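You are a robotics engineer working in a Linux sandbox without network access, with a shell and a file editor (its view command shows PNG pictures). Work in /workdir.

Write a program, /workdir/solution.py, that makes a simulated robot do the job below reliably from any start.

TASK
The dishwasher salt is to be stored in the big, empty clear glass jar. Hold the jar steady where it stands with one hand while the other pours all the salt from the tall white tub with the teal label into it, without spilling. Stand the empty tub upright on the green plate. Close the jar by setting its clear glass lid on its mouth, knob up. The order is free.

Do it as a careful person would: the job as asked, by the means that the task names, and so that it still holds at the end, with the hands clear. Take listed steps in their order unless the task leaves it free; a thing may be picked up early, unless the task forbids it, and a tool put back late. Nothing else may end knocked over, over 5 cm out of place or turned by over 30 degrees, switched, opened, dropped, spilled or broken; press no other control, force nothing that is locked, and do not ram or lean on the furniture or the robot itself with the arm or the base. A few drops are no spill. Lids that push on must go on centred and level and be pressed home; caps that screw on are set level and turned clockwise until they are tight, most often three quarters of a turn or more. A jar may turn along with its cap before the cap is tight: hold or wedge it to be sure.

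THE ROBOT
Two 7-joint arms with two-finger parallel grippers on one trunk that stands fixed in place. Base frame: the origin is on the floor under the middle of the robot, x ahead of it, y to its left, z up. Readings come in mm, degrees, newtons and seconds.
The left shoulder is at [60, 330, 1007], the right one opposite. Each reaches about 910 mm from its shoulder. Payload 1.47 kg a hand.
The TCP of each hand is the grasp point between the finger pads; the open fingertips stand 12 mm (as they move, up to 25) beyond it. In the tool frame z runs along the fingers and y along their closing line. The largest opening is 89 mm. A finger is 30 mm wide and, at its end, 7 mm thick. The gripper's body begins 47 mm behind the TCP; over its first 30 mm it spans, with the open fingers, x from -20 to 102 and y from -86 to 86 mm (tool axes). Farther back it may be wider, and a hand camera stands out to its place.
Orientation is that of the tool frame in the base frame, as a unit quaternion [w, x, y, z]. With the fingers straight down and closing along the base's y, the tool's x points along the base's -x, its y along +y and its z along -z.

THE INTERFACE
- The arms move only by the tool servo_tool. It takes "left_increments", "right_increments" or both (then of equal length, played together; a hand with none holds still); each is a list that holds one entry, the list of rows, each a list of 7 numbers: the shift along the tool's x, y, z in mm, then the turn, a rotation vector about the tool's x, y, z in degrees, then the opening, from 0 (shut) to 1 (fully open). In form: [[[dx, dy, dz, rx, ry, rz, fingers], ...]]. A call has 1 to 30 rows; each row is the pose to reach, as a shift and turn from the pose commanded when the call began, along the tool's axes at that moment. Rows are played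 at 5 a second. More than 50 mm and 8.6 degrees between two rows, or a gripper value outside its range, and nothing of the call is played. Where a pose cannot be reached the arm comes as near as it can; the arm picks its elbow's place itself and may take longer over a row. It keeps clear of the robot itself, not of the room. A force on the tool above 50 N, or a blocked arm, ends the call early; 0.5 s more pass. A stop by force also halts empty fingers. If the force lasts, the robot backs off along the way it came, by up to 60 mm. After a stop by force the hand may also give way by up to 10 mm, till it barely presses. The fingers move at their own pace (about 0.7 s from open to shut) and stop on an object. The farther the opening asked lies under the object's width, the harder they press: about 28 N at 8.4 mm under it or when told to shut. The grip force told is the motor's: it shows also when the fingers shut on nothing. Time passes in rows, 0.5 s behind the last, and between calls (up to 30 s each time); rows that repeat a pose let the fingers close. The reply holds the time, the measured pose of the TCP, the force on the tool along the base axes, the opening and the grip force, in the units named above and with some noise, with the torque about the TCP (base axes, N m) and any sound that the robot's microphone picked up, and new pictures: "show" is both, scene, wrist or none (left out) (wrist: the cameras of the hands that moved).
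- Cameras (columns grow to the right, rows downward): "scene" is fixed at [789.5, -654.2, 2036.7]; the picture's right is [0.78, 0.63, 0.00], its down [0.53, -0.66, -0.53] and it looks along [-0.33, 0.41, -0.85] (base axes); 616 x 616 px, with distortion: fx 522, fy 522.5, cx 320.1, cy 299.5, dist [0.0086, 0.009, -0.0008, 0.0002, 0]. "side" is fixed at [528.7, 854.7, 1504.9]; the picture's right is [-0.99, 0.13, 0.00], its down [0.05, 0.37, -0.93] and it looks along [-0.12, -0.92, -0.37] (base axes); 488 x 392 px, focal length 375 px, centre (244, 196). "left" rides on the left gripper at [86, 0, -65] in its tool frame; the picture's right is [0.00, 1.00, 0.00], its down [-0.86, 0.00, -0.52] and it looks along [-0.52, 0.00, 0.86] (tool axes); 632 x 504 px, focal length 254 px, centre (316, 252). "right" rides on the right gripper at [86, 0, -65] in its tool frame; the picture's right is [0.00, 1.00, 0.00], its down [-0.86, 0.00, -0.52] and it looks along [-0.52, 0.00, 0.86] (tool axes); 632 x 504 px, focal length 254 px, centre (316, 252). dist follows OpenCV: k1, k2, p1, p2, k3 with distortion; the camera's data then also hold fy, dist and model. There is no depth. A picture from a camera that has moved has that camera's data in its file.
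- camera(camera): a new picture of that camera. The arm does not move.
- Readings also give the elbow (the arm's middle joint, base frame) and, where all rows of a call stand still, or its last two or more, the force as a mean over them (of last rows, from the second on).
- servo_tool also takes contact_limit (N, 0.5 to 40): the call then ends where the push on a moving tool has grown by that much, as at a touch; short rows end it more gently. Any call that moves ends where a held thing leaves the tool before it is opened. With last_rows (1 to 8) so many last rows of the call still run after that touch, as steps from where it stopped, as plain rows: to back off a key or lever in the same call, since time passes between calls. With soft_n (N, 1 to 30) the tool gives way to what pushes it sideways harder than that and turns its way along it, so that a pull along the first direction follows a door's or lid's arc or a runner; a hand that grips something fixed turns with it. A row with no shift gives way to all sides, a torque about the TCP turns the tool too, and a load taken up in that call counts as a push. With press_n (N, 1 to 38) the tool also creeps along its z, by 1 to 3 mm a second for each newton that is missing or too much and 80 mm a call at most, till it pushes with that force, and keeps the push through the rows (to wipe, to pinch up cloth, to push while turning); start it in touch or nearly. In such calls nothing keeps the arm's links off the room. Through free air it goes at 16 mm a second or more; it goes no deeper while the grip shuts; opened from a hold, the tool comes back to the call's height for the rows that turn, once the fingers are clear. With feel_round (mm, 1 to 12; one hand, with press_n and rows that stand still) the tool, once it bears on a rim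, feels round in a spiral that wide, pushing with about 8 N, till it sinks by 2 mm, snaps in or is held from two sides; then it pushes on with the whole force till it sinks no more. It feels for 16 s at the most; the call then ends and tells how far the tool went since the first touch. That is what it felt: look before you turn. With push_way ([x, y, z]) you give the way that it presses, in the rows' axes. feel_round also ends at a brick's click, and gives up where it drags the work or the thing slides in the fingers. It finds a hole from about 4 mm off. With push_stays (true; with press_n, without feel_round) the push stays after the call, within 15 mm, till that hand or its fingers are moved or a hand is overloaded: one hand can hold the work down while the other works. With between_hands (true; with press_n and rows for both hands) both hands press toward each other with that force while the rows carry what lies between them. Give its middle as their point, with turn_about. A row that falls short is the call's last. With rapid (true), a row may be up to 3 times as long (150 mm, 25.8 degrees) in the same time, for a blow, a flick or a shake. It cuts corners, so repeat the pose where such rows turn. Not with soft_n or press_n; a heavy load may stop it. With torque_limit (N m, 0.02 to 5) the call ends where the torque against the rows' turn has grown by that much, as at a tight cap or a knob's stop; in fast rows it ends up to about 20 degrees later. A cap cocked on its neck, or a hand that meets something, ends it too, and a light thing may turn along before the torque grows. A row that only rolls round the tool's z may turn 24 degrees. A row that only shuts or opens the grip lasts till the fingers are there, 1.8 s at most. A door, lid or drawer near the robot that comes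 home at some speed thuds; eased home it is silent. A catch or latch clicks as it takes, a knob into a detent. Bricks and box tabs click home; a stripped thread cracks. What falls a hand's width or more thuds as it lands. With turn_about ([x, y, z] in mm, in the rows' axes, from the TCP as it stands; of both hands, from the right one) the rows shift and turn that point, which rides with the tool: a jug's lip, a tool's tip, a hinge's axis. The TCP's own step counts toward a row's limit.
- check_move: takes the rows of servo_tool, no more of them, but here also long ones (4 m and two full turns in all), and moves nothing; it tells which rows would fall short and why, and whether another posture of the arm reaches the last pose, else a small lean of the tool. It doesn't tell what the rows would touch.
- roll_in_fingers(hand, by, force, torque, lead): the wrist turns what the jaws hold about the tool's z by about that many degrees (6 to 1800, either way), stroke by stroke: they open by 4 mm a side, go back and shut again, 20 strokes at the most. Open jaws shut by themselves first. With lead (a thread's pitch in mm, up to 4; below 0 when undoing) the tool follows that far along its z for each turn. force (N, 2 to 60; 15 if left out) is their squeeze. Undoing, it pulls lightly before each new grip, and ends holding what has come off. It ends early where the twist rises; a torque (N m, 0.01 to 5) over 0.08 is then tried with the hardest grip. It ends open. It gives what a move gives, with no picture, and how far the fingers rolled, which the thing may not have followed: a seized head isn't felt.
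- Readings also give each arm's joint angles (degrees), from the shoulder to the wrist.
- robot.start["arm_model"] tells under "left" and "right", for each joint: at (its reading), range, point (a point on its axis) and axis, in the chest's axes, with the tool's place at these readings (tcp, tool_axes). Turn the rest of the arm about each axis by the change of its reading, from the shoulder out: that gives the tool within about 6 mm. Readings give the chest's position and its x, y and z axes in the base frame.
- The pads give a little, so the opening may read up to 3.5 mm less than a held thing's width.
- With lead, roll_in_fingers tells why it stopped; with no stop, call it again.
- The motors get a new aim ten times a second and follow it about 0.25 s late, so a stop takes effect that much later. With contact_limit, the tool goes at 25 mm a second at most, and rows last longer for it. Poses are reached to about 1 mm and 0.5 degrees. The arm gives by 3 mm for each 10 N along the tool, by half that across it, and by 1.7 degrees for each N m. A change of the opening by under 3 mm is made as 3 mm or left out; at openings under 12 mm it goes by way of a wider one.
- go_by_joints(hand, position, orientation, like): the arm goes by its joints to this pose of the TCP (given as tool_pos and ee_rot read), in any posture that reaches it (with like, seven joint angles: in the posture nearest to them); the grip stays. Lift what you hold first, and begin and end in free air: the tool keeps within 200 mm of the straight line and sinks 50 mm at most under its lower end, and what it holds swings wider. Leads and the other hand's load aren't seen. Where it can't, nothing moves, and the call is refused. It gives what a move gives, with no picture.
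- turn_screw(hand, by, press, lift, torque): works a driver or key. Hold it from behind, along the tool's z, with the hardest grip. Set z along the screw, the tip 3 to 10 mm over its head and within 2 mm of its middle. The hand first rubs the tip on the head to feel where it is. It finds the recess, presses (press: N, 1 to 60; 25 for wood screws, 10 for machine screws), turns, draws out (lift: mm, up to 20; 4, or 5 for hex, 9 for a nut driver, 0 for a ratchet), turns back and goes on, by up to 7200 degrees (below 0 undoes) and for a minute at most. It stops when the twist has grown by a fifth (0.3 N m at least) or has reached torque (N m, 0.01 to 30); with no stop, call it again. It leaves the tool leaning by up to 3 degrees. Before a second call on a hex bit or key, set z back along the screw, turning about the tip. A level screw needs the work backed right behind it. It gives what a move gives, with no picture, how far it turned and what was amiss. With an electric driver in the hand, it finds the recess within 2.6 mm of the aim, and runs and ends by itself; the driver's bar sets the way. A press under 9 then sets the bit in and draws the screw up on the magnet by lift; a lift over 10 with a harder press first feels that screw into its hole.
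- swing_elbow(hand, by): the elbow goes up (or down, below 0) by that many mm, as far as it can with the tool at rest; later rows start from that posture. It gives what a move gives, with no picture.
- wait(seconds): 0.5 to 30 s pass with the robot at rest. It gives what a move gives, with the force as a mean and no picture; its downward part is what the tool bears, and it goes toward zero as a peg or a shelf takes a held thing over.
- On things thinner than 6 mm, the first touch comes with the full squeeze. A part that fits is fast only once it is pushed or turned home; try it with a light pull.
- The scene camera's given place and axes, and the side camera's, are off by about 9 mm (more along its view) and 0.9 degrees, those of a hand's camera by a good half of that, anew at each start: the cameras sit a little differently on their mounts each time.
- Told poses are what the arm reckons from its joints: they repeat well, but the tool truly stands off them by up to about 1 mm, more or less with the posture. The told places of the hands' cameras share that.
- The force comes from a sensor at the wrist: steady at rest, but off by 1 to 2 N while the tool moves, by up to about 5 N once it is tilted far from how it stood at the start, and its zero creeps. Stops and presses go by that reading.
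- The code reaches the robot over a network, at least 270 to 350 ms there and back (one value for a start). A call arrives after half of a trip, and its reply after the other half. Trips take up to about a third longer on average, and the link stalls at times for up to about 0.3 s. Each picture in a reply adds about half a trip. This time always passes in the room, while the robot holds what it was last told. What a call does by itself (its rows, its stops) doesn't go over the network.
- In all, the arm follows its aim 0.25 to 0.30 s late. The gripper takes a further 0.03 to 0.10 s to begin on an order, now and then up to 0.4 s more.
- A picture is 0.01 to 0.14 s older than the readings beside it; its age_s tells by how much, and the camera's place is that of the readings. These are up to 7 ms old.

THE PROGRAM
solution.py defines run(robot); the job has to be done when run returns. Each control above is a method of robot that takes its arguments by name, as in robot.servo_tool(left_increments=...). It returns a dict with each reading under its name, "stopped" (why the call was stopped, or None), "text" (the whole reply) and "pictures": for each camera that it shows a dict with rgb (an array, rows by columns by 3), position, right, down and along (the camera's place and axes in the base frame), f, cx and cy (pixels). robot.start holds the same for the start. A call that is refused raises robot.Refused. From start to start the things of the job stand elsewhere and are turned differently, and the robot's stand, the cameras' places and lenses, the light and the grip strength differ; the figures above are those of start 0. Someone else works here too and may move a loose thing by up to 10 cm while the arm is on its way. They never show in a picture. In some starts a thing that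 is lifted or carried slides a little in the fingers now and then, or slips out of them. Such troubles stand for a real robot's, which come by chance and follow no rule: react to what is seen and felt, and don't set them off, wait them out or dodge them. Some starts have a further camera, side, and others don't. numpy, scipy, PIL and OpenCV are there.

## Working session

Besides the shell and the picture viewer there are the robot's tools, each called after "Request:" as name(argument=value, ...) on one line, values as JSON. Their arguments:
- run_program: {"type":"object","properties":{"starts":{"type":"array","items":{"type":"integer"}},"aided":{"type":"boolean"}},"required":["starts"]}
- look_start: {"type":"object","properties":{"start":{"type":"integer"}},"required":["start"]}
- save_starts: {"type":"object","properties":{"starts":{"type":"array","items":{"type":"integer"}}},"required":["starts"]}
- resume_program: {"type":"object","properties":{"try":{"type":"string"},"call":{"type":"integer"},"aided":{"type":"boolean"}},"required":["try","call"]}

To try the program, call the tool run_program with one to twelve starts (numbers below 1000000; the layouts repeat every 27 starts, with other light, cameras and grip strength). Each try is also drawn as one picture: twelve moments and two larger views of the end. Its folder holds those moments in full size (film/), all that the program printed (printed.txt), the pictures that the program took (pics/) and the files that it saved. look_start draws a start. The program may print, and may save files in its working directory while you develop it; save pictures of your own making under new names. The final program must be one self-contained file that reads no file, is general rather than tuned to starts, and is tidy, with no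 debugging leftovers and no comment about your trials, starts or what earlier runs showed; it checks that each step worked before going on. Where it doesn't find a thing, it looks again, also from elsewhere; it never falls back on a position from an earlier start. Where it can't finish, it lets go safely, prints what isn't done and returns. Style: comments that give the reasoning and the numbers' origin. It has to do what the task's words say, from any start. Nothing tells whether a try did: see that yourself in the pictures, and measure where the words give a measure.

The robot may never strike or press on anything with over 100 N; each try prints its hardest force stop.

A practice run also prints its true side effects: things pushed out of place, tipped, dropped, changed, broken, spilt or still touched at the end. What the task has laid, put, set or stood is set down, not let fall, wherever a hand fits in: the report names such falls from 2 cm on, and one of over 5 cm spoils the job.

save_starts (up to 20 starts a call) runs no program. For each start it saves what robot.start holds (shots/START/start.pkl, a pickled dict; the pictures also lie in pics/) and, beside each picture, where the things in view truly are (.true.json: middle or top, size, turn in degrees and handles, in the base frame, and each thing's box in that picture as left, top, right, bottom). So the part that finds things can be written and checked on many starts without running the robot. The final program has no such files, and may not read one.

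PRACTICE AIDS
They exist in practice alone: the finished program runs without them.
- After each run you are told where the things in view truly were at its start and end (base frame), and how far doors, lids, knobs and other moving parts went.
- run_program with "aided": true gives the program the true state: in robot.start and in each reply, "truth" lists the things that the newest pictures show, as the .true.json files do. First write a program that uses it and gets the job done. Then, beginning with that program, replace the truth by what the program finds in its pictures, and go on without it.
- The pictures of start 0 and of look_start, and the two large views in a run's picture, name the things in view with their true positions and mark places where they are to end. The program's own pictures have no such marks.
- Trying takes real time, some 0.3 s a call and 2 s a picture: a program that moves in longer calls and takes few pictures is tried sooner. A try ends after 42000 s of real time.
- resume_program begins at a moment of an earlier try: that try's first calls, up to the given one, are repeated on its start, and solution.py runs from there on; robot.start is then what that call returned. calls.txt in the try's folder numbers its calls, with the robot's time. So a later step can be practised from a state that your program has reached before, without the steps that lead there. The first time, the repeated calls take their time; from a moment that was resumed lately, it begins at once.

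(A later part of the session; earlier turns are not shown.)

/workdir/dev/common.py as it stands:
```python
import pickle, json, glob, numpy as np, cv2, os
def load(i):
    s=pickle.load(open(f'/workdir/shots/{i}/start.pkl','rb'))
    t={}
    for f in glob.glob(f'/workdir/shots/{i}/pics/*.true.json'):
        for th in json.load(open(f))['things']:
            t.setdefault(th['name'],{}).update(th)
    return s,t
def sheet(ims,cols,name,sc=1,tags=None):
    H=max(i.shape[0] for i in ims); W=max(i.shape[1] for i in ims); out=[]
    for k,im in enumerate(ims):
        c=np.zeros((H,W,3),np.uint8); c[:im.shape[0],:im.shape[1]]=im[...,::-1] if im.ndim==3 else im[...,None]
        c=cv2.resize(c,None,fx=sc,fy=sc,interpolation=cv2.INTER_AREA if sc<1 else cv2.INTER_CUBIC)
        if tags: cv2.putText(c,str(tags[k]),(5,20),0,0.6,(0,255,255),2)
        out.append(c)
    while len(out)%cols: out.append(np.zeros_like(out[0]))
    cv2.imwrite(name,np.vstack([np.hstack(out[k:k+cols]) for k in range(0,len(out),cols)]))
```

```bash
cd /workdir; cat src/a_base.py
```

```text
"""Pour the salt into the glass jar, stand the tub on the green plate and close the jar.

The left hand pinches the jar's lip while the right hand pours; then the right hand puts the
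tub away and the left hand sets the lid on. All four things are round, so each is found by
matching its rings to the edges in the wrist cameras' pictures, first from high above and then
again on the way down, because someone may move it meanwhile.

Lengths are in mm and angles in degrees. A pose is a 4 x 4 matrix in the base frame. A thing's
frame has its origin in the middle of its foot, z along its axis and x away from the hand.
"""
import itertools

import cv2
import numpy as np
from scipy.optimize import least_squares
from scipy.spatial.transform import Rotation

X, Y, Z = np.eye(3)


class Trouble(Exception):
    """A step did not work."""


# ------------------------------------------------------------------------------------ geometry

def unit(v):
    return v / np.linalg.norm(v, axis=-1, keepdims=True)


def spin(axis, angle):
    """Rotation matrix about a unit axis."""
    x, y, z = axis
    k = np.array([[0, -z, y], [z, 0, -x], [-y, x, 0]])
    return np.eye(3) + np.sin(np.radians(angle)) * k + (1 - np.cos(np.radians(angle))) * k @ k


def pose(place=(0, 0, 0), axes=np.eye(3)):
    m = np.eye(4)
    m[:3, :3], m[:3, 3] = axes, place
    return m


def shift(x=0.0, y=0.0, z=0.0):
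    return pose((x, y, z))


def turn(axis, angle):
    return pose(axes=spin(axis, angle))


def upright(foot, heading):
    """Frame of a thing that stands at foot and is taken along that compass heading."""
    return pose(foot, spin(Z, heading))


def pitched(pitch):
    """Tool axes that point along x and down by pitch, with the camera on top."""
    return spin(Y, pitch) @ np.column_stack([Z, -Y, X])


def place_of(m):
    return m[:3, 3]


def rotation_vector(axes):
    return Rotation.from_matrix(axes).as_rotvec(degrees=True)


def apart(a, b):
    """Distance and angle between two poses."""
    return (np.linalg.norm(place_of(a) - place_of(b)),
            np.linalg.norm(rotation_vector(a[:3, :3].T @ b[:3, :3])))


def line(a, b, step=40.0, sweep=7.0):
    """Poses from a (left out) to b, within the 50 mm and 8.6 degrees that a row may take."""
    distance, angle = apart(a, b)
    count = int(max(1, np.ceil(distance / step), np.ceil(angle / sweep)))
    twist = rotation_vector(a[:3, :3].T @ b[:3, :3])
    return [pose(place_of(a) + (place_of(b) - place_of(a)) * part,
                 a[:3, :3] @ Rotation.from_rotvec(twist * part, degrees=True).as_matrix())
            for part in np.arange(1, count + 1) / count]


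def through(poses, **steps):
    """Straight lines from each of the poses to the next."""
    return [p for a, b in zip(poses, poses[1:]) for p in line(a, b, **steps)]


# ---------------------------------------------------------------------------- the things' sizes

COUNTER = 914.0       # height of the counter top, a standard 36 inches
TUB_HEIGHT, TUB_RADIUS = 130.0, 39.0
JAR_HEIGHT = 220.0
PLATE_WELL = 6.0      # the plate's flat middle lies this far over the counter
LID_SEAT = 210.0      # the skirt of the seated lid hangs 10 mm down into the neck
# The jar's outline as (radius, height): belly, neck and flared lip, measured from the side.
JAR_OUTLINE = np.array([(68, 0), (92, 90), (93, 120), (90, 150), (80, 168), (61, 185), (60, 208),
                        (66, 217), (66, 220)], float)


class Shape:
    """The rings that a round thing shows, measured in close pictures of it.

    Each ring is (radius, height, step, edge). step weighs brightness that rises outward (below
    0: falls), edge weighs a contrast of either sign, for rings whose look depends on what lies
    behind them. A match runs from about 0.2 for clutter to 0.7; sure lies between the two.
    """

    def __init__(self, name, rings, sure, green=False):
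        self.name, self.rings, self.sure, self.green = name, np.array(rings, float), sure, green

    def outline(self, points):
        """So many spots on each ring, with their tangents and weights."""
        angle = np.tile(np.linspace(0, 2 * np.pi, points, endpoint=False), len(self.rings))
        radius, height, step, edge = np.repeat(self.rings, points, axis=0).T
        cos, sin = np.cos(angle), np.sin(angle)
        return [radius * cos, radius * sin, height], [-sin, cos, 0 * cos], step, edge


class Silhouette(Shape):
    """The body between two rings as seen from its +x side: two half rings and two walls."""

    def outline(self, points):
        part = np.linspace(0.05, 0.95, points // 2)
        ones = np.ones_like(part)
        # From 400 mm away the line of sight grazes the tub 84 degrees round from its front.
        angle = np.radians(84) * np.r_[2 * part - 1, 2 * part - 1, ones, -ones]
        up = np.r_[0 * ones, ones, part, part][:, None]
        radius, height, step, edge = ((1 - up) * self.rings[0] + up * self.rings[1]).T
        cos, sin = np.cos(angle), np.sin(angle)
        tangents = np.where(np.arange(len(angle)) < points, [-sin, cos, 0 * cos], Z[:, None])
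        return [radius * cos, radius * sin, height], tangents, step, edge


JAR = Shape("jar", [(57, 205, -1, .5), (62, 208, .7, .5), (57, 195, 0, .5), (65, 218, 0, .5)], .3)
LID = Shape("lid", [(68, 12, 1, .5), (52.5, 10, -.7, .3), (56.5, 10, .5, .3),
                    (20, 58, .3, 0), (17, 58, -.3, 0)], .38)
TUB = Shape("tub", [(37, 130, 1, .5), (41, 130, -.6, .3)], .4)
PLATE = Shape("green plate", [(99, 17, -1, 0)], .35, green=True)
# Between the fingers the tub is so near that its 2 mm wall shows as two separate edges.
TUB_NEAR = Shape("tub", [(37.3, 130, .5, 1), (39.3, 130, 0, 1)], .35)
# On its side the tub shows by its taper which end is the mouth.
TUB_SIDE = Silhouette("tub", [(35, 1, 0, 1), (40, 130, 0, 1)], .45)
# So near, the lid also shows where its dome begins.
LID_NEAR = Shape("lid", [(68.7, 11.5, 1, .5), (55.5, 12, .5, .4), (52.5, 12, -.6, .4),
                         (48.5, 32, -.5, .3), (20.5, 58, .3, 0), (18.3, 58, -.5, 0)], .33)
# Seen at a slant from close by, the jar shows the foot of its neck and its shoulder best.
JAR_NEAR = Shape("jar", [(61, 184, .5, .3), (66, 184, -.5, 0), (63, 210, .5, .3), (57, 212, -.5, 0),
                         (54, 194, 0, .5), (90, 158, .5, .3), (86, 152, -.5, 0), (83, 170, 0, .5)], .23)


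# -------------------------------------------------------------------------------------- vision

def sample(image, pixels):
    """Interpolated values at (column, row) positions of any shape; 0 outside the image."""
    flat = pixels.reshape(-1, 2).astype(np.float32)
    block = np.pad(flat, ((0, -len(flat) % 1024), (0, 0))).reshape(-1, 1024, 2)
    values = cv2.remap(image, block, None, cv2.INTER_LINEAR).reshape(-1, *image.shape[2:])
    return values[:len(flat)].reshape(pixels.shape[:-1] + image.shape[2:])


# The wrist cameras in tool axes: the given place, and a view tipped 31 degrees toward the fingers.
MOUNT = pose((86.3, 0, -64.9), spin(Y, -31.1) @ spin(Z, 90))


def told_camera(picture):
    axes = np.column_stack([picture["right"], picture["down"], picture["along"]])
    return pose(picture["position"], Rotation.from_matrix(axes).as_matrix())


def small_move(six):
    return pose(six[:3], Rotation.from_rotvec(six[3:], degrees=True).as_matrix())


class View:
    """A wrist camera's picture, with the camera's pose corrected for how it sits on its mount."""

    def __init__(self, picture, correction):
        self.rgb = picture["rgb"].astype(np.float32)
        self.grey = self.rgb.mean(2)
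        self.tool = told_camera(picture) @ np.linalg.inv(MOUNT)
        self.camera = told_camera(picture) @ correction
        self.focal = picture["f"]
        self.centre = np.array([picture["cx"], picture["cy"]]) - 0.5
        self.fields = {}

    def project(self, points):
        local = (points - place_of(self.camera)) @ self.camera[:3, :3]
        return local[..., :2] / np.maximum(local[..., 2:], 1) * self.focal + self.centre

    def edges(self, green):
        """Per pixel the gradient, cut to length 1 at most, and whether the pixel counts.

        The cut lets faint glass weigh as much as hard shadows. The black fingers are left out.
        """
        if green not in self.fields:
            if green:
                excess = self.rgb[..., 1] - self.rgb[..., ::2].max(2)
                image = np.clip(excess / (self.rgb[..., 1] + 20) / 0.25, 0.2, 1)
            else:
                image = np.log(self.grey + 20)
            image = cv2.GaussianBlur(image, (0, 0), 2.0 if green else 0.9)
            gradient = np.dstack([cv2.Scharr(image, -1, 1, 0), cv2.Scharr(image, -1, 0, 1)]) / 32
            length = np.linalg.norm(gradient, axis=2, keepdims=True)
            grain = 0.1 if green else 1.5 * np.median(length[:len(length) // 2])
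            counts = np.ones_like(length)
            if not green:
                black = cv2.blur(self.rgb.max(2), (3, 3)) < 0.3 * np.percentile(self.grey, 75)
                counts[cv2.dilate(black.astype(np.uint8), np.ones((7, 7), np.uint8)) > 0] = 0
            self.fields[green] = np.dstack([gradient / np.hypot(length, grain) * counts, counts])
        return self.fields[green]

    def match(self, shape, frames, points=90):
        """How well the shape's rings lie on edges, for each of the frames (n x 4 x 4)."""
        spots, tangents, step, edge = map(np.float32, shape.outline(points))
        weight = np.abs(step) + edge
        local = (np.linalg.inv(self.camera) @ frames)[:, :3].astype(np.float32)
        scores = []
        for part in np.array_split(local, len(local) // 2000 + 1):
            spot, tangent = part[..., :3] @ spots + part[..., 3:], part[..., :3] @ tangents
            flat = spot[:, :2] / np.maximum(spot[:, 2:], 1)
            way = unit((tangent[:, :2] - flat * tangent[:, 2:]).transpose(0, 2, 1) + 1e-9)
            seen = sample(self.edges(shape.green), flat.transpose(0, 2, 1) * self.focal + self.centre)
            across = seen[..., 1] * way[..., 0] - seen[..., 0] * way[..., 1]
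            along = seen[..., 0] * way[..., 0] + seen[..., 1] * way[..., 1]
            # Up to a quarter of the rings may be hidden at no cost.
            scores.append((across @ step + (across ** 2 - along ** 2) @ edge)
                          / np.maximum(seen[..., 2] @ weight, 0.75 * weight.sum()))
        return np.concatenate(scores)


def grid(*axes):
    return np.stack(np.meshgrid(*axes, indexing="ij"), -1).reshape(-1, len(axes))


def best_fit(score, reach, step):
    """Maximise score(parameters, points) within +-reach: a grid, then its peaks refined."""
    step = np.array(step, float)
    coarse = grid(*[np.arange(-(r // s), r // s + 1) * s for r, s in zip(reach, step)])
    scores = score(coarse, 24)
    around = grid(*[np.arange(-2, 3)] * len(step)) * step
    fits = []
    for _ in range(8):
        best = coarse[scores.argmax()]
        scores[(np.abs(coarse - best) < 3.5 * step).all(1)] = -1
        for scale in (0.5, 0.2, 0.08):
            near = best + around * scale
            fine = score(near, 90)
            best = near[fine.argmax()]
        fits.append((best, fine.max()))
    return max(fits, key=lambda fit: fit[1])


def locate(views, shape, near, reach, step=2.0):
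    """Foot of the thing that stands within reach (x, y) of near, at its height; None if not seen.

    Of several views the best three count: a mug or a dish that mimics a ring in one view stands
    at another height, so the other views don't agree with it.
    """
    def score(offsets, points):
        frames = np.tile(pose(near), (len(offsets), 1, 1))
        frames[:, :2, 3] += offsets
        return np.sort([view.match(shape, frames, points) for view in views], axis=0)[-3:].mean(0)

    offset, match = best_fit(score, reach, (step, step))
    return near + np.append(offset, 0) if match >= shape.sure else None


def lying(middle, heading, front):
    """Frame of the tub on its side, its mouth toward heading and its x near front; also for many."""
    axis = np.stack([np.cos(np.radians(heading)), np.sin(np.radians(heading)), 0 * heading], -1)
    across = unit(np.cross(axis, front))
    frame = np.zeros(across.shape[:-1] + (4, 4)) + np.eye(4)
    frame[..., :3, :] = np.stack([np.cross(across, axis), across, axis, middle - axis * TUB_HEIGHT / 2], -1)
    return frame


def locate_lying(views):
    """Middle and heading of the tub on its side, where the right hand reaches; None if not seen."""
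    near = np.array([600, -300, COUNTER + TUB_RADIUS])

    def score(moves, points):
        middles = near + moves * (1, 1, 0)
        facing = (lying(middles, moves[:, 2], place_of(view.camera) - middles) for view in views)
        return np.mean([view.match(TUB_SIDE, frames, points) for view, frames in zip(views, facing)], axis=0)

    move, match = best_fit(score, (200, 350, 180), (5, 5, 6))
    return (near + move * (1, 1, 0), move[2]) if match >= TUB_SIDE.sure else None


def locate_held(view, shape, expected, room):
    """Frame of a thing between the fingers; None if not seen.

    The flat pads let it slide along its x and z and swing about its y. The swing is taken
    about the first ring's middle, where it is least mixed up with the slide. It is sought no
    lower than the room that it has on the pads, since the jar under the lid looks much like it.
    """
    pivot = shift(z=shape.rings[0, 1])
    sunk = expected @ shift(z=-room / 3)   # it slides down rather than up

    def frames(moves):
        local = np.tile(np.eye(4), (len(moves), 1, 1))
        local[:, :3, 3] = moves[:, :3]
        local[:, :3, :3] = Rotation.from_rotvec(moves[:, 3:] * Y, degrees=True).as_matrix()
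        return sunk @ pivot @ local @ np.linalg.inv(pivot)

    move, match = best_fit(lambda moves, points: view.match(shape, frames(moves), points),
                           (21, 1.5, room * 2 / 3, 18), (1.5, 1.5, 1.5, 3))
    return frames(move[None])[0] if match >= shape.sure else None


# The outline of the fully open +y finger as the wrist camera sees it: straight edges in tool
# axes, fitted to pictures of the gripper (half of the 89 mm opening, 30 mm wide, tip at 12 mm).
FINGER_EDGES = np.array([((-11, 44.45, 12.17), (11, 44.45, 12.17)),
                         ((-14.9, 44.45, 8), (-14.9, 44.45, -20)),
                         ((15, 47, 11.55), (15, 50.5, 11.55)),
                         ((15, 51.6, 10), (15, 51.6, -2)),
                         ((15, 52.6, -9), (15, 52.6, -23))])


def tie_points(pictures):
    """For each pair of pictures: the told cameras and the rays to the specks that both show."""
    sift, found = cv2.SIFT_create(contrastThreshold=0.01), []   # low, as the counter's veins are faint
    for picture in pictures:
        view = View(picture, np.eye(4))
        off_fingers = view.edges(green=False)[..., 2].astype(np.uint8)
        specks, looks = sift.detectAndCompute(view.grey.astype(np.uint8), off_fingers)
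        flat = (cv2.KeyPoint_convert(specks) - view.centre) / view.focal
        found.append((view.camera, unit(np.column_stack([flat, np.ones(len(flat))])), looks))
    ties = []
    for (camera_a, rays_a, looks_a), (camera_b, rays_b, looks_b) in itertools.combinations(found, 2):
        pairs = np.array([(best.queryIdx, best.trainIdx) for best, second
                          in cv2.BFMatcher().knnMatch(looks_a, looks_b, k=2)
                          if best.distance < 0.7 * second.distance], int).reshape(-1, 2)
        rays = rays_a[pairs[:, 0]], rays_b[pairs[:, 1]]
        # What rides with the hand keeps its ray. A gap of 0.015 (0.9 degrees) is more than the
        # mount can explain, so it is a mismatch.
        good = ((np.linalg.norm(rays[0] - rays[1], axis=1) > 0.05)
                & (np.abs(ray_gaps(camera_a, camera_b, *rays)) < 0.015))
        ties.append((camera_a, camera_b, rays[0][good], rays[1][good]))
    return ties


def ray_gaps(camera_a, camera_b, rays_a, rays_b):
    """The angle (radians) by which each pair of rays fails to meet."""
    across = unit(np.cross(place_of(camera_b) - place_of(camera_a), rays_a @ camera_a[:3, :3].T))
    return (across * (rays_b @ camera_b[:3, :3].T)).sum(1)


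def finger_outline():
    """Spots along the edges of both fingers, the edges' directions and a point inside each finger."""
    rows = [(spot * mirror, unit(b - a) * mirror, np.multiply((0, 47, -5), mirror))
            for mirror, (a, b) in itertools.product(([1, 1, 1], [1, -1, 1]), FINGER_EDGES)
            for spot in np.linspace(a, b, max(5, int(np.linalg.norm(b - a) / 1.5)))]
    return np.array(rows).transpose(1, 0, 2)


def mount_correction(at_start, at_stations):
    """How a wrist camera really sits, as a small move from its told pose.

    The told place is some 5 mm off, as much as the play between the fingers and the tub. Where the
    hand's own open fingers show gives the shift. They are too near to tell a tilt from a shift, so
    the tilt comes from making the rays to the same specks meet between the stations' pictures.
    """
    view = View(at_start, np.eye(4))
    # By each pixel's brightest value the black fingers stand out, whatever lies behind them.
    grey = np.max([cv2.GaussianBlur(picture["rgb"].mean(2).astype(np.float32), (0, 0), 0.7)
                   for picture in (at_start, *at_stations)], axis=0)
    spots, ways, insides = finger_outline()
    ties = tie_points(at_stations)

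    def pixels(points, move):
        m = np.linalg.inv(MOUNT @ small_move(move))
        local = points @ m[:3, :3].T + place_of(m)
        return local[..., :2] / local[..., 2:] * view.focal + view.centre

    six = np.zeros(6)
    told = pixels(spots, six)
    outward = unit(pixels(spots + 0.1 * ways, six) - told)[:, ::-1] * [1, -1]
    outward *= np.sign(((told - pixels(insides, six)) * outward).sum(1))[:, None]

    def misfit(move, found, clear):
        """Each error over its spread: edges 0.5 px, rays 0.3 px, the told pose 4 mm and 0.4 degrees."""
        gaps = [ray_gaps(a @ small_move(move), b @ small_move(move), *rays) for a, b, *rays in ties]
        return np.r_[((pixels(spots, move) - found) * outward).sum(1)[clear] / 0.5,
                     np.concatenate(gaps) * view.focal / 0.3, move[:3] / 4, move[3:] / 0.4]

    # First the shift alone, on a grid; moving the camera is moving the fingers the other way.
    shifts = grid(*[np.arange(-18, 19.0)] * 3)
    tried = pixels(spots[::3] - (shifts @ MOUNT[:3, :3].T)[:, None], six)
    capped = np.minimum(grey, 120)   # so that a bright patch counts no more than a plain one
    contrast = sample(capped, tried + 2.5 * outward[::3]) - sample(capped, tried - 2.5 * outward[::3])
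    six[:3] = shifts[contrast.mean(1).argmax()]

    # Then all six, to the steepest rise of brightness across each edge.
    across = outward[:, None]
    for reach in (4, 2, 2):
        scan = pixels(spots, six)[:, None] + across * np.arange(-reach, reach + 0.01, 0.125)[:, None]
        rise = sample(grey, scan + 0.75 * across) - sample(grey, scan - 0.75 * across)
        found, clear = scan[np.arange(len(scan)), rise.argmax(1)], rise.max(1) > 15
        six = least_squares(misfit, six, args=(found, clear), loss="soft_l1").x
    return small_move(six)
```

```bash
cd /workdir; cat src/b_arm.py; cat dev/x9.py; cat dev/hook.py; cat dev/cache.py
```

```text
# ---------------------------------------------------------------------------------------- arms

HIGH = COUNTER + 310   # at this height a hand, and the tub or lid in it, passes over the open jar
# Places (x, |y|, z) from which the wrist cameras survey the counter, as high as the arms reach.
# They don't lie on one line, so that the three pictures also give the camera's tilt.
STATIONS = np.array([(525, 290, 1295), (500, 200, 1200), (525, 110, 1285)], float)
# Joint angles at the first station, solved from the arm model. The left elbow stands 30 degrees out
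# from straight up; the right one 60 degrees, which leaves its wrist the whole roll of the pour.
POSTURES = {"left": [64, -21, -40, 86, -24, 83, 20], "right": [-83, 37, 131, 84, -48, 95, 34]}


def raised(m, height=HIGH):
    return shift(z=max(0.0, height - m[2, 3])) @ m


def gripper_balls(width):
    """The hand as balls (x, y, z, radius) in tool axes: fingers, links, body, camera, wrist."""
    tip, side = 12 + 13 * (1 - (width / 89) ** 2), width / 2
    rods = [((0, -30, -67), (0, 30, -67), 21), ((0, -22, -100), (0, 22, -100), 33),
            ((0, -15, -130), (0, 15, -130), 38), ((-45, 0, -95), (-45, 0, -115), 19),
            ((92, 0, -76), (92, 0, -77), 22), ((0, 0, -160), (0, 0, -250), 44)]
    for s in (1, -1):
        rods += [((x, s * (side + 4), tip - 4), (x, s * (side + 5), tip - 35), 5) for x in (-11, 0, 11)]
        for x in (-8, 8):
            knuckle = (x, s * (side + 32), tip - 72)
            rods += [((x, s * (side + 10), tip - 44), knuckle, 10), (knuckle, (x, s * 45, -88), 10)]
    return np.array([(*spot, r) for a, b, r in rods
                     for spot in np.linspace(a, b, int(np.linalg.norm(np.subtract(b, a)) / r) + 2)])


def jar_clearance(poses, width, jar):
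    """Least gap between the hand, opened to width, and the jar along the poses."""
    balls, poses = gripper_balls(width), np.array(through(poses, step=15))
    spots = balls[:, :3] @ poses[:, :3, :3].transpose(0, 2, 1) + poses[:, None, :3, 3] - jar
    radius, height = np.hypot(spots[..., 0], spots[..., 1]), spots[..., 2]
    wall = np.vstack([np.linspace(a, b, 12) for a, b in zip(JAR_OUTLINE, JAR_OUTLINE[1:])])
    gap = np.hypot(np.maximum(radius[..., None] - wall[:, 0], 0), height[..., None] - wall[:, 1]).min(-1)
    return (gap - balls[:, 3]).min()


class Hand:
    """One arm with its gripper and camera. readings is shared by both hands and kept fresh."""

    def __init__(self, robot, readings, name):
        self.robot, self.readings, self.name = robot, readings, name
        self.side = np.array([1, 1 if name == "left" else -1, 1])
        self.shoulder = robot.start["chest position"] + self.side * (60, 330, 0)
        self.opening = 1.0
        self.correction = np.eye(4)

    def reading(self, key):
        return np.array(self.readings[f"{self.name}_{key}"], float)

    @property
    def pose(self):
        return pose(self.reading("tool_pos"),
                    Rotation.from_quat(np.roll(self.reading("ee_rot"), -1)).as_matrix())

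    @property
    def width(self):
        return float(self.reading("gripper_width"))

    def bearing(self, point):
        """Compass heading from the shoulder to the point, the easiest one for the wrist."""
        way = point - self.shoulder
        return np.degrees(np.arctan2(way[1], way[0]))

    def stations(self, offset=(0, 0, 0)):
        return [pose(place * self.side, pitched(62)) for place in STATIONS + offset]

    def stretch(self, m):
        """The way from the shoulder to the wrist, which lies 270 mm behind the TCP."""
        return place_of(m @ shift(z=-270)) - self.shoulder

    def above(self, m):
        """m at the carrying height or more, drawn in where it would stretch the arm over 690 mm."""
        way = self.stretch(raised(m))
        excess = np.hypot(way[0], way[1]) - np.sqrt(690 ** 2 - way[2] ** 2)
        return pose(-max(0.0, excess) * unit(way * (1, 1, 0))) @ raised(m)

    def can_follow(self, poses):
        """Whether the arm reaches all the poses in turn.

        Folded to under 250 mm it is about to meet the trunk, and the least correction may fail.
        """
        return (min(np.linalg.norm(self.stretch(p)) for p in poses) > 250
                and "every row is in reach" in self.robot.check_move(**self.rows(poses))["text"])

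    def picture(self):
        return self.robot.camera(camera=self.name)["pictures"][self.name]

    def look(self):
        return View(self.picture(), self.correction)

    def pictures(self, stations):
        """A picture from each of the poses; the hand ends out of the other's way."""
        pictures = []
        for station in stations:
            self.move(station)
            pictures.append(self.picture())
        self.move(self.stations()[0])
        return pictures

    def rows(self, poses):
        steps = np.linalg.inv(self.pose) @ np.array(poses)
        return {f"{self.name}_increments": [[[*place_of(s).tolist(), *rotation_vector(s[:3, :3]).tolist(),
                                              self.opening] for s in steps]]}

    def play(self, poses, **options):
        """Servo through the poses, one a row; returns why it was stopped, or None."""
        for first in range(0, len(poses), 30):
            self.readings.update(self.robot.servo_tool(**self.rows(poses[first:first + 30]), **options))
            if self.readings["stopped"]:
                return self.readings["stopped"]
        return None

    def move(self, *poses, **steps):
        """Go through free air in straight lines, and make sure that the hand got there."""
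        if all(max(apart(self.pose, p)) < 1 for p in poses):
            return
        # The last pose comes twice, to let the arm settle.
        stopped = self.play(through([self.pose, *poses, poses[-1]], **steps))
        if not stopped and max(apart(self.pose, poses[-1])) > 3:
            stopped = self.play(line(self.pose, poses[-1], **steps))
        if stopped or max(apart(self.pose, poses[-1])) > 5:
            raise Trouble(f"the {self.name} hand did not get where it should: {stopped or 'out of reach'}")

    def rise(self):
        self.move(self.above(self.pose), step=20)

    def feel(self, goal, step):
        """Go slowly toward the goal; True if something was met on the way.

        The force reading wanders by up to 2 N in motion, so the limit is 3 N and a touch counts
        only when a second try gets no further.
        """
        touch = None
        for _ in range(5):
            if not self.play(line(self.pose, goal, step), contact_limit=3):
                return False
            if touch is not None and apart(self.pose, touch)[0] < 1.5:
                break
            touch = self.pose
        return True

    def fingers(self, width):
        """Open or shut to this width where the hand stands."""
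        self.opening = min(1.0, width / 89)
        self.play([self.pose] * 4)

    def swing(self, goal):
        """Go by the joints, to the posture nearest to the one that the job needs."""
        self.readings.update(self.robot.go_by_joints(
            hand=self.name, position=place_of(goal).tolist(), like=POSTURES[self.name],
            orientation=np.roll(Rotation.from_matrix(goal[:3, :3]).as_quat(), 1).tolist()))

    def go_home(self):
        """Leave the things by the straight way, then undo any twist that the arm has taken on."""
        up, home = self.above(self.pose), self.stations()[0]
        if self.can_follow([up, home]):
            self.rise()
            self.move(home)
        else:
            self.play(line(self.pose, up, 20))   # as far up as a twisted arm gets
        self.swing(home)

# ---- development only: the tub is let go on its way, and the plate and the jar are not where they were seen
_carry=Job.carry_tub; _take=Job.take; _state={'n':0,'jar':0}
def _off(rng):
    a=rng.uniform(0,2*np.pi); return rng.uniform(35,95)*np.array([np.cos(a),np.sin(a),0])
def _drop(self,well):
    hand=self.right; _state['n']+=1; rng=np.random.default_rng(int(abs(hand.pose[0,3]*1000+self.foot(JAR)[1]*77)))
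    if _state['n']==2:
        o=_off(rng); o[0]=abs(o[0]); print('PLATE OFF',o.round()); self.feet[PLATE.name]=self.feet[PLATE.name]+o; well=well+o
    if _state['n']>1: return _carry(self,well)
    def move(*poses,**k):
        del hand.move
        P=through([hand.pose,*poses],**k)[:28]; rows=hand.rows(P); n=int(rng.integers(6,len(P)-1))
        for row in rows['right_increments'][0][n:]: row[6]=1.0
        print('DROP at',place_of(P[n]).round()); hand.readings.update(self.robot.servo_tool(**rows)); hand.opening=1.0
        raise Trouble('dropped')
    hand.move=move; _carry(self,well)
def _take2(self,hand,grip):
    _take(self,hand,grip)
    if grip is LID_GRIP and not _state['jar']:
        _state['jar']=1; o=_off(np.random.default_rng(int(hand.pose[0,3]*1000))); print('JAR OFF',o.round()); self.feet['jar']=self.feet['jar']+o
Job.carry_tub=_drop; Job.take=_take2
_lying=locate_lying
def locate_lying(views):
    r=_lying(views); print('FOUND',r and (r[0].round(),round(r[1]%360))); return r


# ---- development only
import pickle, sys
_run = run
class _Spy:
    def __init__(s, robot): s.r=robot; s.start=robot.start; s.Refused=robot.Refused; s.log=[('start',None,robot.start)]; s.last=dict(robot.start); s.n=0
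    def __getattr__(s, name):
        f=getattr(s.r,name)
        def call(**kw):
            r=f(**kw); s.n+=1; s.last.update(r if name!='check_move' else {})
            fr=sys._getframe(1); names=[]
            while fr and len(names)<6 and fr.f_code.co_name!='run': names.append(fr.f_code.co_name); fr=fr.f_back
            tag='<'.join(names)
            if name=='camera': s.log.append((tag,kw['camera'],dict(s.last),s.n)); print(s.n,'camera',kw['camera'],len(s.log)-1,tag)
            elif name=='check_move': print(s.n,'check_move',tag,r['text'][:200])
            else:
                h=kw.get('hand') or ('left' if 'left_increments' in kw else 'right')
                print(s.n,name,h,r['time_s'],r[h+'_tool_pos'],'F',r[h+'_ft_force'],'w',r[h+'_gripper_width'],r[h+'_grasp_force'],'q',[round(a) for a in r[h+'_joint angles']],tag,r['stopped'] or '')
                extra=[l for l in r['text'].split('\n') if l.split(':')[0] not in r and l.strip()]
                if extra: print('     TEXT',extra)
            return r
        return call
def _trace(name):
    f=globals()[name]
    def g(*a,**k):
        r=f(*a,**k)
        if name=='best_fit': print('     fit',np.round(r[0],1),round(float(r[1]),2))
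        elif name=='locate': print('     locate',a[1].name,None if r is None else np.round(r,1))
        return r
    globals()[name]=g
_trace('best_fit'); _trace('locate')
def run(robot):
    real=sys.stdout; sys.stdout=open('out.txt','w',buffering=1); spy=_Spy(robot)
    try: _run(spy)
    finally:
        sys.stdout=real; pickle.dump(spy.log,open('log.pkl','wb'))
        print(''.join(l for l in open('out.txt') if not l[:1].isdigit() and not l.startswith('  '))[:900])
import sys,os; sys.path.insert(0,'/workdir/dev')
from draw import *
def views(pat,sel):
    """yield (start,k,tag,view,truth,readings) for log entries chosen by sel(tag,hand)"""
    for f in sorted(glob.glob(f'/workdir/runs/{pat}/log.pkl')):
        d=os.path.dirname(f)
        for i,st,T,L in runs(os.path.basename(d)):
            if not os.path.exists(d+'/corr.pkl'): pickle.dump({h:H.correction for h,H in hands(st,L).items()},open(d+'/corr.pkl','wb'))
            C=pickle.load(open(d+'/corr.pkl','rb'))
            for k,(tag,h,r,n) in enumerate(L[1:],1):
                if sel(tag,h): yield os.path.basename(d),k,tag,View(r['pictures'][h],C[h]),truth(r),r
def fitxy(v,shape,foot,reach=4,step=1.0):
    def sc(off,points):
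        fr=np.tile(pose(foot),(len(off),1,1)); fr[:,:2,3]+=off; return v.match(shape,fr,points)
    return best_fit(sc,(reach,reach),(step,step))
```

```bash
cd /workdir; grep -n -A70 "PLATE OFF" runs/022_start68/out.txt | cut -c1-230 | head -130
```

```text
146:PLATE OFF [26. 56.  0.]
147-95 check_move can_follow<choose<carry_tub<_drop<stand_tub<attempt every row is in reach
148-96 servo_tool right 182.9 [609.1, -308.0, 1019.4] F [-0.2, 0.1, -0.8] w 74.4 20.6 q [-88, 93, 104, 144, -139, 62, 64] play<move<carry_tub<_drop<stand_tub<attempt 
149-97 servo_tool left 185.3 [632.9, 200.7, 1223.8] F [0.0, 0.2, -0.2] w 30.5 0.0 q [45, 21, -65, 71, 61, 94, -23] play<move<stand_tub<attempt 
150-98 camera left 34 picture<look<has_moved<stand_tub<attempt
151-     fit [ -33.8 -133.7] 0.29
152-     locate green plate None
153-99 camera right 35 picture<look<watch<lower<stand_tub<attempt
154-     fit [ 0.   0.1 22.2  0. ] 0.84
155-100 servo_tool right 188.3 [608.9, -308.1, 1015.6] F [-0.2, -0.2, -0.6] w 74.4 20.5 q [-88, 94, 103, 144, -140, 61, 64] play<move<lower<stand_tub<attempt 
156-101 servo_tool right 193.7 [608.7, -307.6, 978.0] F [-0.2, -0.3, 0.1] w 74.4 20.6 q [-90, 95, 97, 145, -147, 59, 66] play<feel<lower<stand_tub<attempt stopped in row 22 (right hand): the force on the tool changed by as much as
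157-102 servo_tool right 195.2 [608.7, -307.8, 978.0] F [-0.1, -0.1, 0.3] w 74.4 20.6 q [-90, 95, 97, 145, -147, 59, 66] play<feel<lower<stand_tub<attempt stopped in row 3 (right hand): the force on the tool changed by as much as 
158-103 check_move can_follow<choose<carry_tub<_drop<stand_tub<attempt every row is in reach
159-104 servo_tool right 197.7 [609.5, -307.2, 1018.9] F [0.0, 0.0, -0.6] w 74.4 20.3 q [-88, 93, 104, 144, -138, 61, 64] play<move<carry_tub<_drop<stand_tub<attempt 
160-105 camera left 36 picture<look<has_moved<stand_tub<attempt
161-     fit [ -34.2 -133.7] 0.29
162-     locate green plate None
163-106 camera right 37 picture<look<watch<lower<stand_tub<attempt
164-     fit [ 0.   0.  22.4  0. ] 0.84
165-107 servo_tool right 200.8 [609.2, -308.7, 1016.1] F [-0.1, 0.0, -0.5] w 74.4 19.4 q [-89, 93, 103, 144, -139, 60, 64] play<move<lower<stand_tub<attempt 
166-108 servo_tool right 206.3 [609.2, -307.0, 977.8] F [-0.4, -0.4, 0.4] w 74.4 20.3 q [-90, 94, 96, 145, -147, 58, 66] play<feel<lower<stand_tub<attempt stopped in row 22 (right hand): the force on the tool changed by as much as
167-109 servo_tool right 207.8 [609.5, -307.2, 977.8] F [0.0, 0.1, -0.2] w 74.4 20.1 q [-90, 94, 97, 145, -147, 59, 67] play<feel<lower<stand_tub<attempt stopped in row 3 (right hand): the force on the tool changed by as much as w
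168-110 check_move can_follow<choose<carry_tub<_drop<stand_tub<attempt every row is in reach
169-111 servo_tool right 210.2 [608.7, -308.0, 1019.1] F [-0.1, 0.0, -0.7] w 74.4 20.5 q [-89, 92, 104, 144, -138, 60, 64] play<move<carry_tub<_drop<stand_tub<attempt 
170-112 camera left 38 picture<look<has_moved<stand_tub<attempt
171-     fit [ -34.  -133.7] 0.29
172-     locate green plate None
173-113 camera right 39 picture<look<watch<lower<stand_tub<attempt
174-     fit [-0.5  0.  22.4 -0.5] 0.82
175-114 servo_tool right 213.3 [608.7, -308.4, 1015.6] F [0.0, 0.0, -0.5] w 74.4 20.3 q [-89, 92, 103, 144, -139, 60, 64] play<move<lower<stand_tub<attempt 
176-115 servo_tool right 218.8 [609.3, -307.5, 977.8] F [-0.2, 0.0, 0.2] w 74.4 20.3 q [-90, 94, 97, 145, -146, 58, 67] play<feel<lower<stand_tub<attempt stopped in row 23 (right hand): the force on the tool changed by as much as 
177-116 servo_tool right 220.3 [609.3, -307.3, 978.0] F [-0.1, -0.2, 0.0] w 74.4 20.6 q [-89, 93, 97, 145, -146, 59, 67] play<feel<lower<stand_tub<attempt stopped in row 3 (right hand): the force on the tool changed by as much as 
178-117 check_move can_follow<choose<carry_tub<_drop<stand_tub<attempt every row is in reach
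179-118 servo_tool right 222.6 [609.6, -308.6, 1019.2] F [0.1, 0.3, -0.6] w 74.4 19.7 q [-89, 92, 104, 143, -138, 60, 64] play<move<carry_tub<_drop<stand_tub<attempt 
180-119 camera left 40 picture<look<has_moved<stand_tub<attempt
181-     fit [ -33.8 -133.7] 0.29
182-     locate green plate None
183-120 camera right 41 picture<look<watch<lower<stand_tub<attempt
184-     fit [-0.2  0.  22.3 -0.4] 0.82
185-121 servo_tool right 225.8 [608.8, -307.3, 1016.0] F [0.0, -0.2, -0.4] w 74.4 20.1 q [-88, 91, 104, 144, -138, 61, 65] play<move<lower<stand_tub<attempt 
186-122 servo_tool right 231.2 [608.5, -307.9, 978.2] F [0.0, -0.1, 0.3] w 74.4 20.2 q [-90, 93, 97, 144, -145, 58, 67] play<feel<lower<stand_tub<attempt stopped in row 22 (right hand): the force on the tool changed by as much as 
187-123 servo_tool right 232.8 [608.2, -307.7, 978.0] F [0.0, 0.0, 0.2] w 74.4 20.2 q [-90, 93, 97, 145, -145, 58, 67] play<feel<lower<stand_tub<attempt stopped in row 3 (right hand): the force on the tool changed by as much as wa
188-stand_tub: the tub found no footing on the plate
189-124 servo_tool right 236.6 [611.2, -306.2, 1223.8] F [0.1, 0.1, -0.9] w 74.4 20.1 q [-79, 78, 129, 125, -109, 70, 53] play<move<rise<put_back<recover<attempt 
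190-125 servo_tool right 237.8 [608.0, -308.3, 1224.1] F [-0.3, 0.3, -0.6] w 74.4 20.7 q [-80, 78, 129, 125, -109, 69, 53] play<move<rise<put_back<recover<attempt 
191-126 servo_tool right 239.9 [568.5, -312.2, 1224.8] F [0.2, 0.3, -0.4] w 74.4 20.2 q [-80, 95, 133, 124, -85, 62, 15] play<move<put_back<recover<attempt 
192-127 servo_tool right 242.9 [569.6, -311.4, 1059.5] F [0.2, 0.3, -0.5] w 74.4 20.0 q [-98, 98, 106, 140, -96, 39, 13] play<move<put_back<recover<attempt 
193-128 servo_tool right 250.0 [570.5, -310.9, 1000.0] F [0.1, 0.3, -0.5] w 74.4 20.4 q [-101, 97, 95, 142, -105, 32, 15] play<feel<put_back<recover<attempt 
194-129 servo_tool right 253.6 [568.8, -312.1, 978.6] F [0.3, 0.0, 0.3] w 74.4 20.4 q [-102, 98, 91, 142, -106, 30, 13] play<feel<put_back<recover<attempt stopped in row 14 (right hand): the force on the tool changed by as much as
195-130 servo_tool right 255.1 [568.5, -312.2, 978.5] F [0.3, 0.1, 0.4] w 74.4 20.8 q [-102, 98, 91, 142, -106, 30, 13] play<feel<put_back<recover<attempt stopped in row 3 (right hand): the force on the tool changed by as much as 
196-131 servo_tool right 257.0 [568.5, -312.2, 978.5] F [0.0, 0.0, -0.2] w 88.8 0.1 q [-102, 98, 91, 142, -106, 30, 13] play<fingers<let_go<recover<attempt 
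197-132 servo_tool right 259.5 [522.3, -341.9, 1000.4] F [0.2, 0.4, -0.5] w 88.8 0.1 q [-114, 97, 94, 150, -93, 30, 4] play<move<let_go<recover<attempt 
198-133 servo_tool right 263.1 [523.1, -341.4, 1224.2] F [0.1, 0.1, -0.4] w 88.8 0.0 q [-102, 84, 129, 131, -64, 46, 6] play<move<rise<let_go<recover<attempt 
199-134 check_move can_follow<go_home<recover<attempt every row is in reach
200-135 servo_tool right 266.3 [524.2, -289.4, 1295.8] F [0.3, -0.2, 0.1] w 88.8 0.0 q [-93, 30, 132, 85, -39, 90, 29] play<move<go_home<recover<attempt 
201-136 go_by_joints right 267.7 [525.0, -289.6, 1295.0] F [0.3, -0.1, -0.2] w 88.8 0.1 q [-83, 36, 131, 84, -47, 95, 33] swing<go_home<recover<attempt 
202-137 check_move can_follow<go_home<recover<attempt every row is in reach
203-138 servo_tool left 270.6 [524.8, 289.8, 1295.6] F [0.2, -0.1, 0.3] w 30.5 0.1 q [63, -20, -40, 86, -23, 83, 20] play<move<go_home<recover<attempt 
204-139 go_by_joints left 271.8 [524.9, 289.7, 1295.5] F [0.1, -0.1, 0.2] w 30.5 0.2 q [63, -20, -40, 86, -23, 83, 20] swing<go_home<recover<attempt 
205-140 camera right 42 picture<pictures<retake_tub<stand_tub<attempt
206-141 servo_tool right 274.3 [500.4, -199.5, 1199.8] F [0.1, -0.1, 0.3] w 88.8 0.0 q [-85, 40, 135, 107, -49, 84, 50] play<move<pictures<retake_tub<stand_tub<attempt 
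207-142 camera right 43 picture<pictures<retake_tub<stand_tub<attempt
208-143 servo_tool right 276.9 [525.4, -110.3, 1285.6] F [0.3, -0.1, 0.2] w 88.8 0.0 q [-63, 13, 110, 76, -32, 88, 40] play<move<pictures<retake_tub<stand_tub<attempt 
209-144 camera right 44 picture<pictures<retake_tub<stand_tub<attempt
210-145 servo_tool right 279.6 [525.5, -290.8, 1294.9] F [0.3, 0.1, -0.1] w 88.8 0.1 q [-84, 36, 131, 84, -47, 95, 33] play<move<pictures<retake_tub<stand_tub<attempt 
211-     fit [ -75.7 -306.3] 0.8
212-     locate tub [ 574.3 -306.3  914. ]
213-146 check_move can_follow<choose<approach<grip<take<_take2 every row is in reach
214-147 servo_tool right 283.6 [502.7, -268.6, 1224.2] F [-0.4, 0.0, 0.0] w 88.8 0.1 q [-109, 42, 154, 133, -88, 78, 90] play<move<approach<grip<take<_take2 
215-148 camera right 45 picture<look<track<approach<grip<take
216-     fit [ 0.6 -1.2] 0.7
```

```bash
cd /workdir; for s in 69 75 67; do echo == $s; grep -A32 "PLATE OFF" runs/022_start$s/out.txt | grep -v check_move | cut -c1-200; done; cat dev/draw.py | head -60
```

```text
== 69
PLATE OFF [53. 24.  0.]
86 servo_tool right 191.4 [675.8, -468.2, 1018.7] F [0.0, 0.3, -0.5] w 73.6 25.8 q [-92, 74, 96, 125, -136, 47, 74] play<move<carry_tub<_drop<stand_tub<attempt 
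87 servo_tool left 193.9 [638.3, 116.3, 1223.2] F [2.5, -1.0, 1.7] w 31.1 0.1 q [48, 21, -57, 69, 58, 87, -15] play<move<stand_tub<attempt 
88 camera left 28 picture<look<has_moved<stand_tub<attempt
     fit [-62.4 -60. ] 0.43
     locate green plate [ 622.2 -530.6  914. ]
90 servo_tool right 197.7 [613.1, -527.7, 1018.6] F [0.0, 0.4, -0.6] w 73.6 25.1 q [-107, 73, 100, 134, -136, 48, 76] play<move<carry_tub<_drop<stand_tub<attempt 
91 servo_tool left 199.0 [639.0, 117.4, 1224.3] F [2.4, -1.1, 1.8] w 31.1 0.2 q [49, 22, -60, 69, 60, 88, -15] play<move<stand_tub<attempt 
92 camera left 29 picture<look<has_moved<stand_tub<attempt
     fit [1.3 0.5] 0.69
     locate green plate [ 623.4 -530.1  914. ]
93 camera right 30 picture<look<watch<lower<stand_tub<attempt
     fit [-0.5 -0.1 22.2 -0.6] 0.73
94 servo_tool right 202.0 [613.6, -527.7, 1015.4] F [0.6, 0.1, -0.4] w 73.6 26.0 q [-107, 73, 99, 134, -135, 48, 76] play<move<lower<stand_tub<attempt 
95 servo_tool right 206.8 [613.1, -527.4, 983.6] F [0.1, 0.1, 0.2] w 73.6 26.2 q [-106, 75, 95, 135, -141, 48, 79] play<feel<lower<stand_tub<attempt stopped in row 19 (right hand): the force on the to
96 servo_tool right 208.3 [612.9, -527.3, 983.6] F [0.1, 0.2, 0.5] w 73.6 25.5 q [-106, 75, 95, 135, -141, 48, 79] play<feel<lower<stand_tub<attempt stopped in row 3 (right hand): the force on the too
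97 servo_tool right 210.2 [612.9, -527.3, 983.6] F [0.1, 0.4, -0.3] w 88.4 0.1 q [-106, 75, 95, 135, -141, 48, 79] play<fingers<let_go<stand_tub<attempt 
98 servo_tool right 212.4 [560.5, -508.9, 1006.8] F [0.2, 0.6, 0.1] w 88.4 0.0 q [-117, 74, 102, 145, -136, 49, 78] play<move<let_go<stand_tub<attempt 
99 servo_tool right 215.8 [561.6, -509.6, 1224.1] F [-0.2, 0.4, -0.4] w 88.4 0.2 q [-114, 65, 128, 126, -98, 56, 57] play<move<rise<let_go<stand_tub<attempt 
100 camera right 31 picture<look<track<stand_tub<attempt
     fit [-2.  -1.8] 0.75
     locate tub [ 620.2 -532.4  920. ]
101 camera right 32 picture<look<stand_tub<attempt
     fit [1.2 0.3] 0.79
     locate green plate [ 623.4 -530.3  914. ]
103 servo_tool right 220.3 [524.4, -290.4, 1295.0] F [0.0, 0.4, -0.1] w 88.4 0.0 q [-85, 35, 131, 84, -45, 94, 32] play<move<go_home<stand_tub<attempt 
104 go_by_joints right 221.5 [524.5, -290.3, 1295.0] F [0.0, 0.4, -0.3] w 88.4 0.0 q [-84, 36, 131, 84, -47, 95, 33] swing<go_home<stand_tub<attempt 
105 servo_tool left 223.8 [598.9, 29.1, 1224.6] F [1.1, -0.6, 0.6] w 67.3 0.0 q [86, 17, -71, 77, 24, 67, -14] play<move<approach<close_jar<attempt 
106 camera left 33 picture<look<track<approach<close_jar<attempt
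     fit [ 1.2 -1. ] 0.62
== 75
PLATE OFF [ 84. -41.   0.]
95 servo_tool right 174.9 [591.9, -550.5, 1019.8] F [-0.8, -0.2, -0.4] w 73.9 27.5 q [-108, 94, 103, 139, -140, 62, 63] play<move<carry_tub<_drop<stand_tub<attempt 
96 servo_tool left 177.2 [565.6, 118.7, 1224.0] F [1.0, -0.1, 0.3] w 30.4 0.0 q [88, -9, -73, 91, 28, 69, -3] play<move<stand_tub<attempt 
97 camera left 34 picture<look<has_moved<stand_tub<attempt
     fit [-90.  11.] 0.66
     locate green plate [ 509.8 -542.7  914. ]
99 servo_tool right 180.3 [501.5, -542.6, 1019.4] F [-1.0, -0.5, -0.7] w 73.9 27.5 q [-132, 96, 98, 145, -101, 32, 16] play<move<carry_tub<_drop<stand_tub<attempt 
100 servo_tool left 181.5 [566.6, 119.4, 1224.2] F [0.7, 0.4, 0.2] w 30.4 0.1 q [89, -8, -73, 91, 28, 69, -3] play<move<stand_tub<attempt 
101 camera left 35 picture<look<has_moved<stand_tub<attempt
     fit [1.7 3.6] 0.7
     locate green plate [ 511.5 -539.1  914. ]
102 camera right 36 picture<look<watch<lower<stand_tub<attempt
     fit [ 0.1  0.  22.3  0.2] 0.8
103 servo_tool right 184.4 [501.2, -543.9, 1016.8] F [-1.2, -0.6, -0.8] w 73.9 27.7 q [-133, 96, 97, 145, -101, 32, 14] play<move<lower<stand_tub<attempt 
104 servo_tool right 189.1 [501.4, -543.1, 983.9] F [-1.0, -0.7, -0.1] w 73.9 27.5 q [-134, 98, 91, 146, -107, 29, 15] play<feel<lower<stand_tub<attempt stopped in row 19 (right hand): the force on th
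105 servo_tool right 190.5 [500.9, -543.5, 983.7] F [-1.3, -1.0, -0.2] w 73.9 27.1 q [-134, 98, 91, 146, -107, 29, 15] play<feel<lower<stand_tub<attempt stopped in row 3 (right hand): the force on the
106 servo_tool right 192.4 [501.5, -542.6, 983.7] F [-1.4, -0.7, -0.6] w 88.9 0.1 q [-134, 98, 91, 146, -107, 29, 15] play<fingers<let_go<stand_tub<attempt 
107 servo_tool right 194.6 [446.2, -547.7, 1005.2] F [-1.2, -0.6, -0.6] w 88.9 0.1 q [-147, 96, 94, 153, -92, 29, 4] play<move<let_go<stand_tub<attempt 
108 servo_tool right 197.9 [446.4, -547.8, 1224.7] F [-1.3, -0.6, -0.8] w 88.9 0.0 q [-134, 85, 131, 135, -62, 45, 7] play<move<rise<let_go<stand_tub<attempt 
109 camera right 37 picture<look<track<stand_tub<attempt
     fit [-1.2  0.8] 0.83
     locate tub [ 508.5 -542.   920. ]
110 camera right 38 picture<look<stand_tub<attempt
     fit [ 3.5 -1.7] 0.75
     locate green plate [ 513.3 -544.4  914. ]
112 servo_tool right 202.0 [525.2, -290.6, 1295.2] F [-0.8, -0.4, -0.4] w 88.9 0.1 q [-109, 23, 136, 86, -28, 85, 22] play<move<go_home<stand_tub<attempt 
113 go_by_joints right 203.6 [525.4, -290.3, 1294.9] F [-0.8, -0.4, -0.5] w 88.9 0.0 q [-83, 36, 131, 84, -48, 95, 33] swing<go_home<stand_tub<attempt 
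114 servo_tool left 205.9 [525.8, 31.7, 1224.1] F [0.5, 0.6, 0.2] w 66.4 0.0 q [83, -9, -44, 93, -11, 62, 10] play<move<approach<close_jar<attempt 
115 camera left 39 picture<look<track<approach<close_jar<attempt
     fit [-0.8 -0.4] 0.67
== 67
import sys; sys.path.insert(0,'/workdir/dev')
from t4 import *
from common import sheet
def hands(st,L):
    rb=Rb(); rb.start=st; H={}
    for h in ('left','right'):
        H[h]=Hand(rb,dict(st),h); P=[l[2]['pictures'][h] for l in L if l[1]==h][:3]; H[h].correction=mount_correction(st["pictures"][h],P)
    return H
def crop(v,F,rings,R=150,sc=2,at=None):
    im=cv2.resize(v.rgb.astype(np.uint8),None,fx=sc,fy=sc,interpolation=cv2.INTER_CUBIC); a=np.linspace(0,2*np.pi,36,endpoint=False)
    for r,z in rings:
        for u in v.project(np.column_stack([r*np.cos(a),r*np.sin(a),z+0*a])@F[:3,:3].T+place_of(F)): cv2.circle(im,tuple(int(round((x+.5)*sc-.5)) for x in u),1,(255,0,0),-1)
    c=(v.project(place_of(F@shift(z=rings[0][1] if at is None else at)))*sc).astype(int); im=np.pad(im,((R*sc*2,)*2,(R*sc*2,)*2,(0,0))); return im[c[1]+R*sc:c[1]+3*R*sc,c[0]+R*sc:c[0]+3*R*sc]
```

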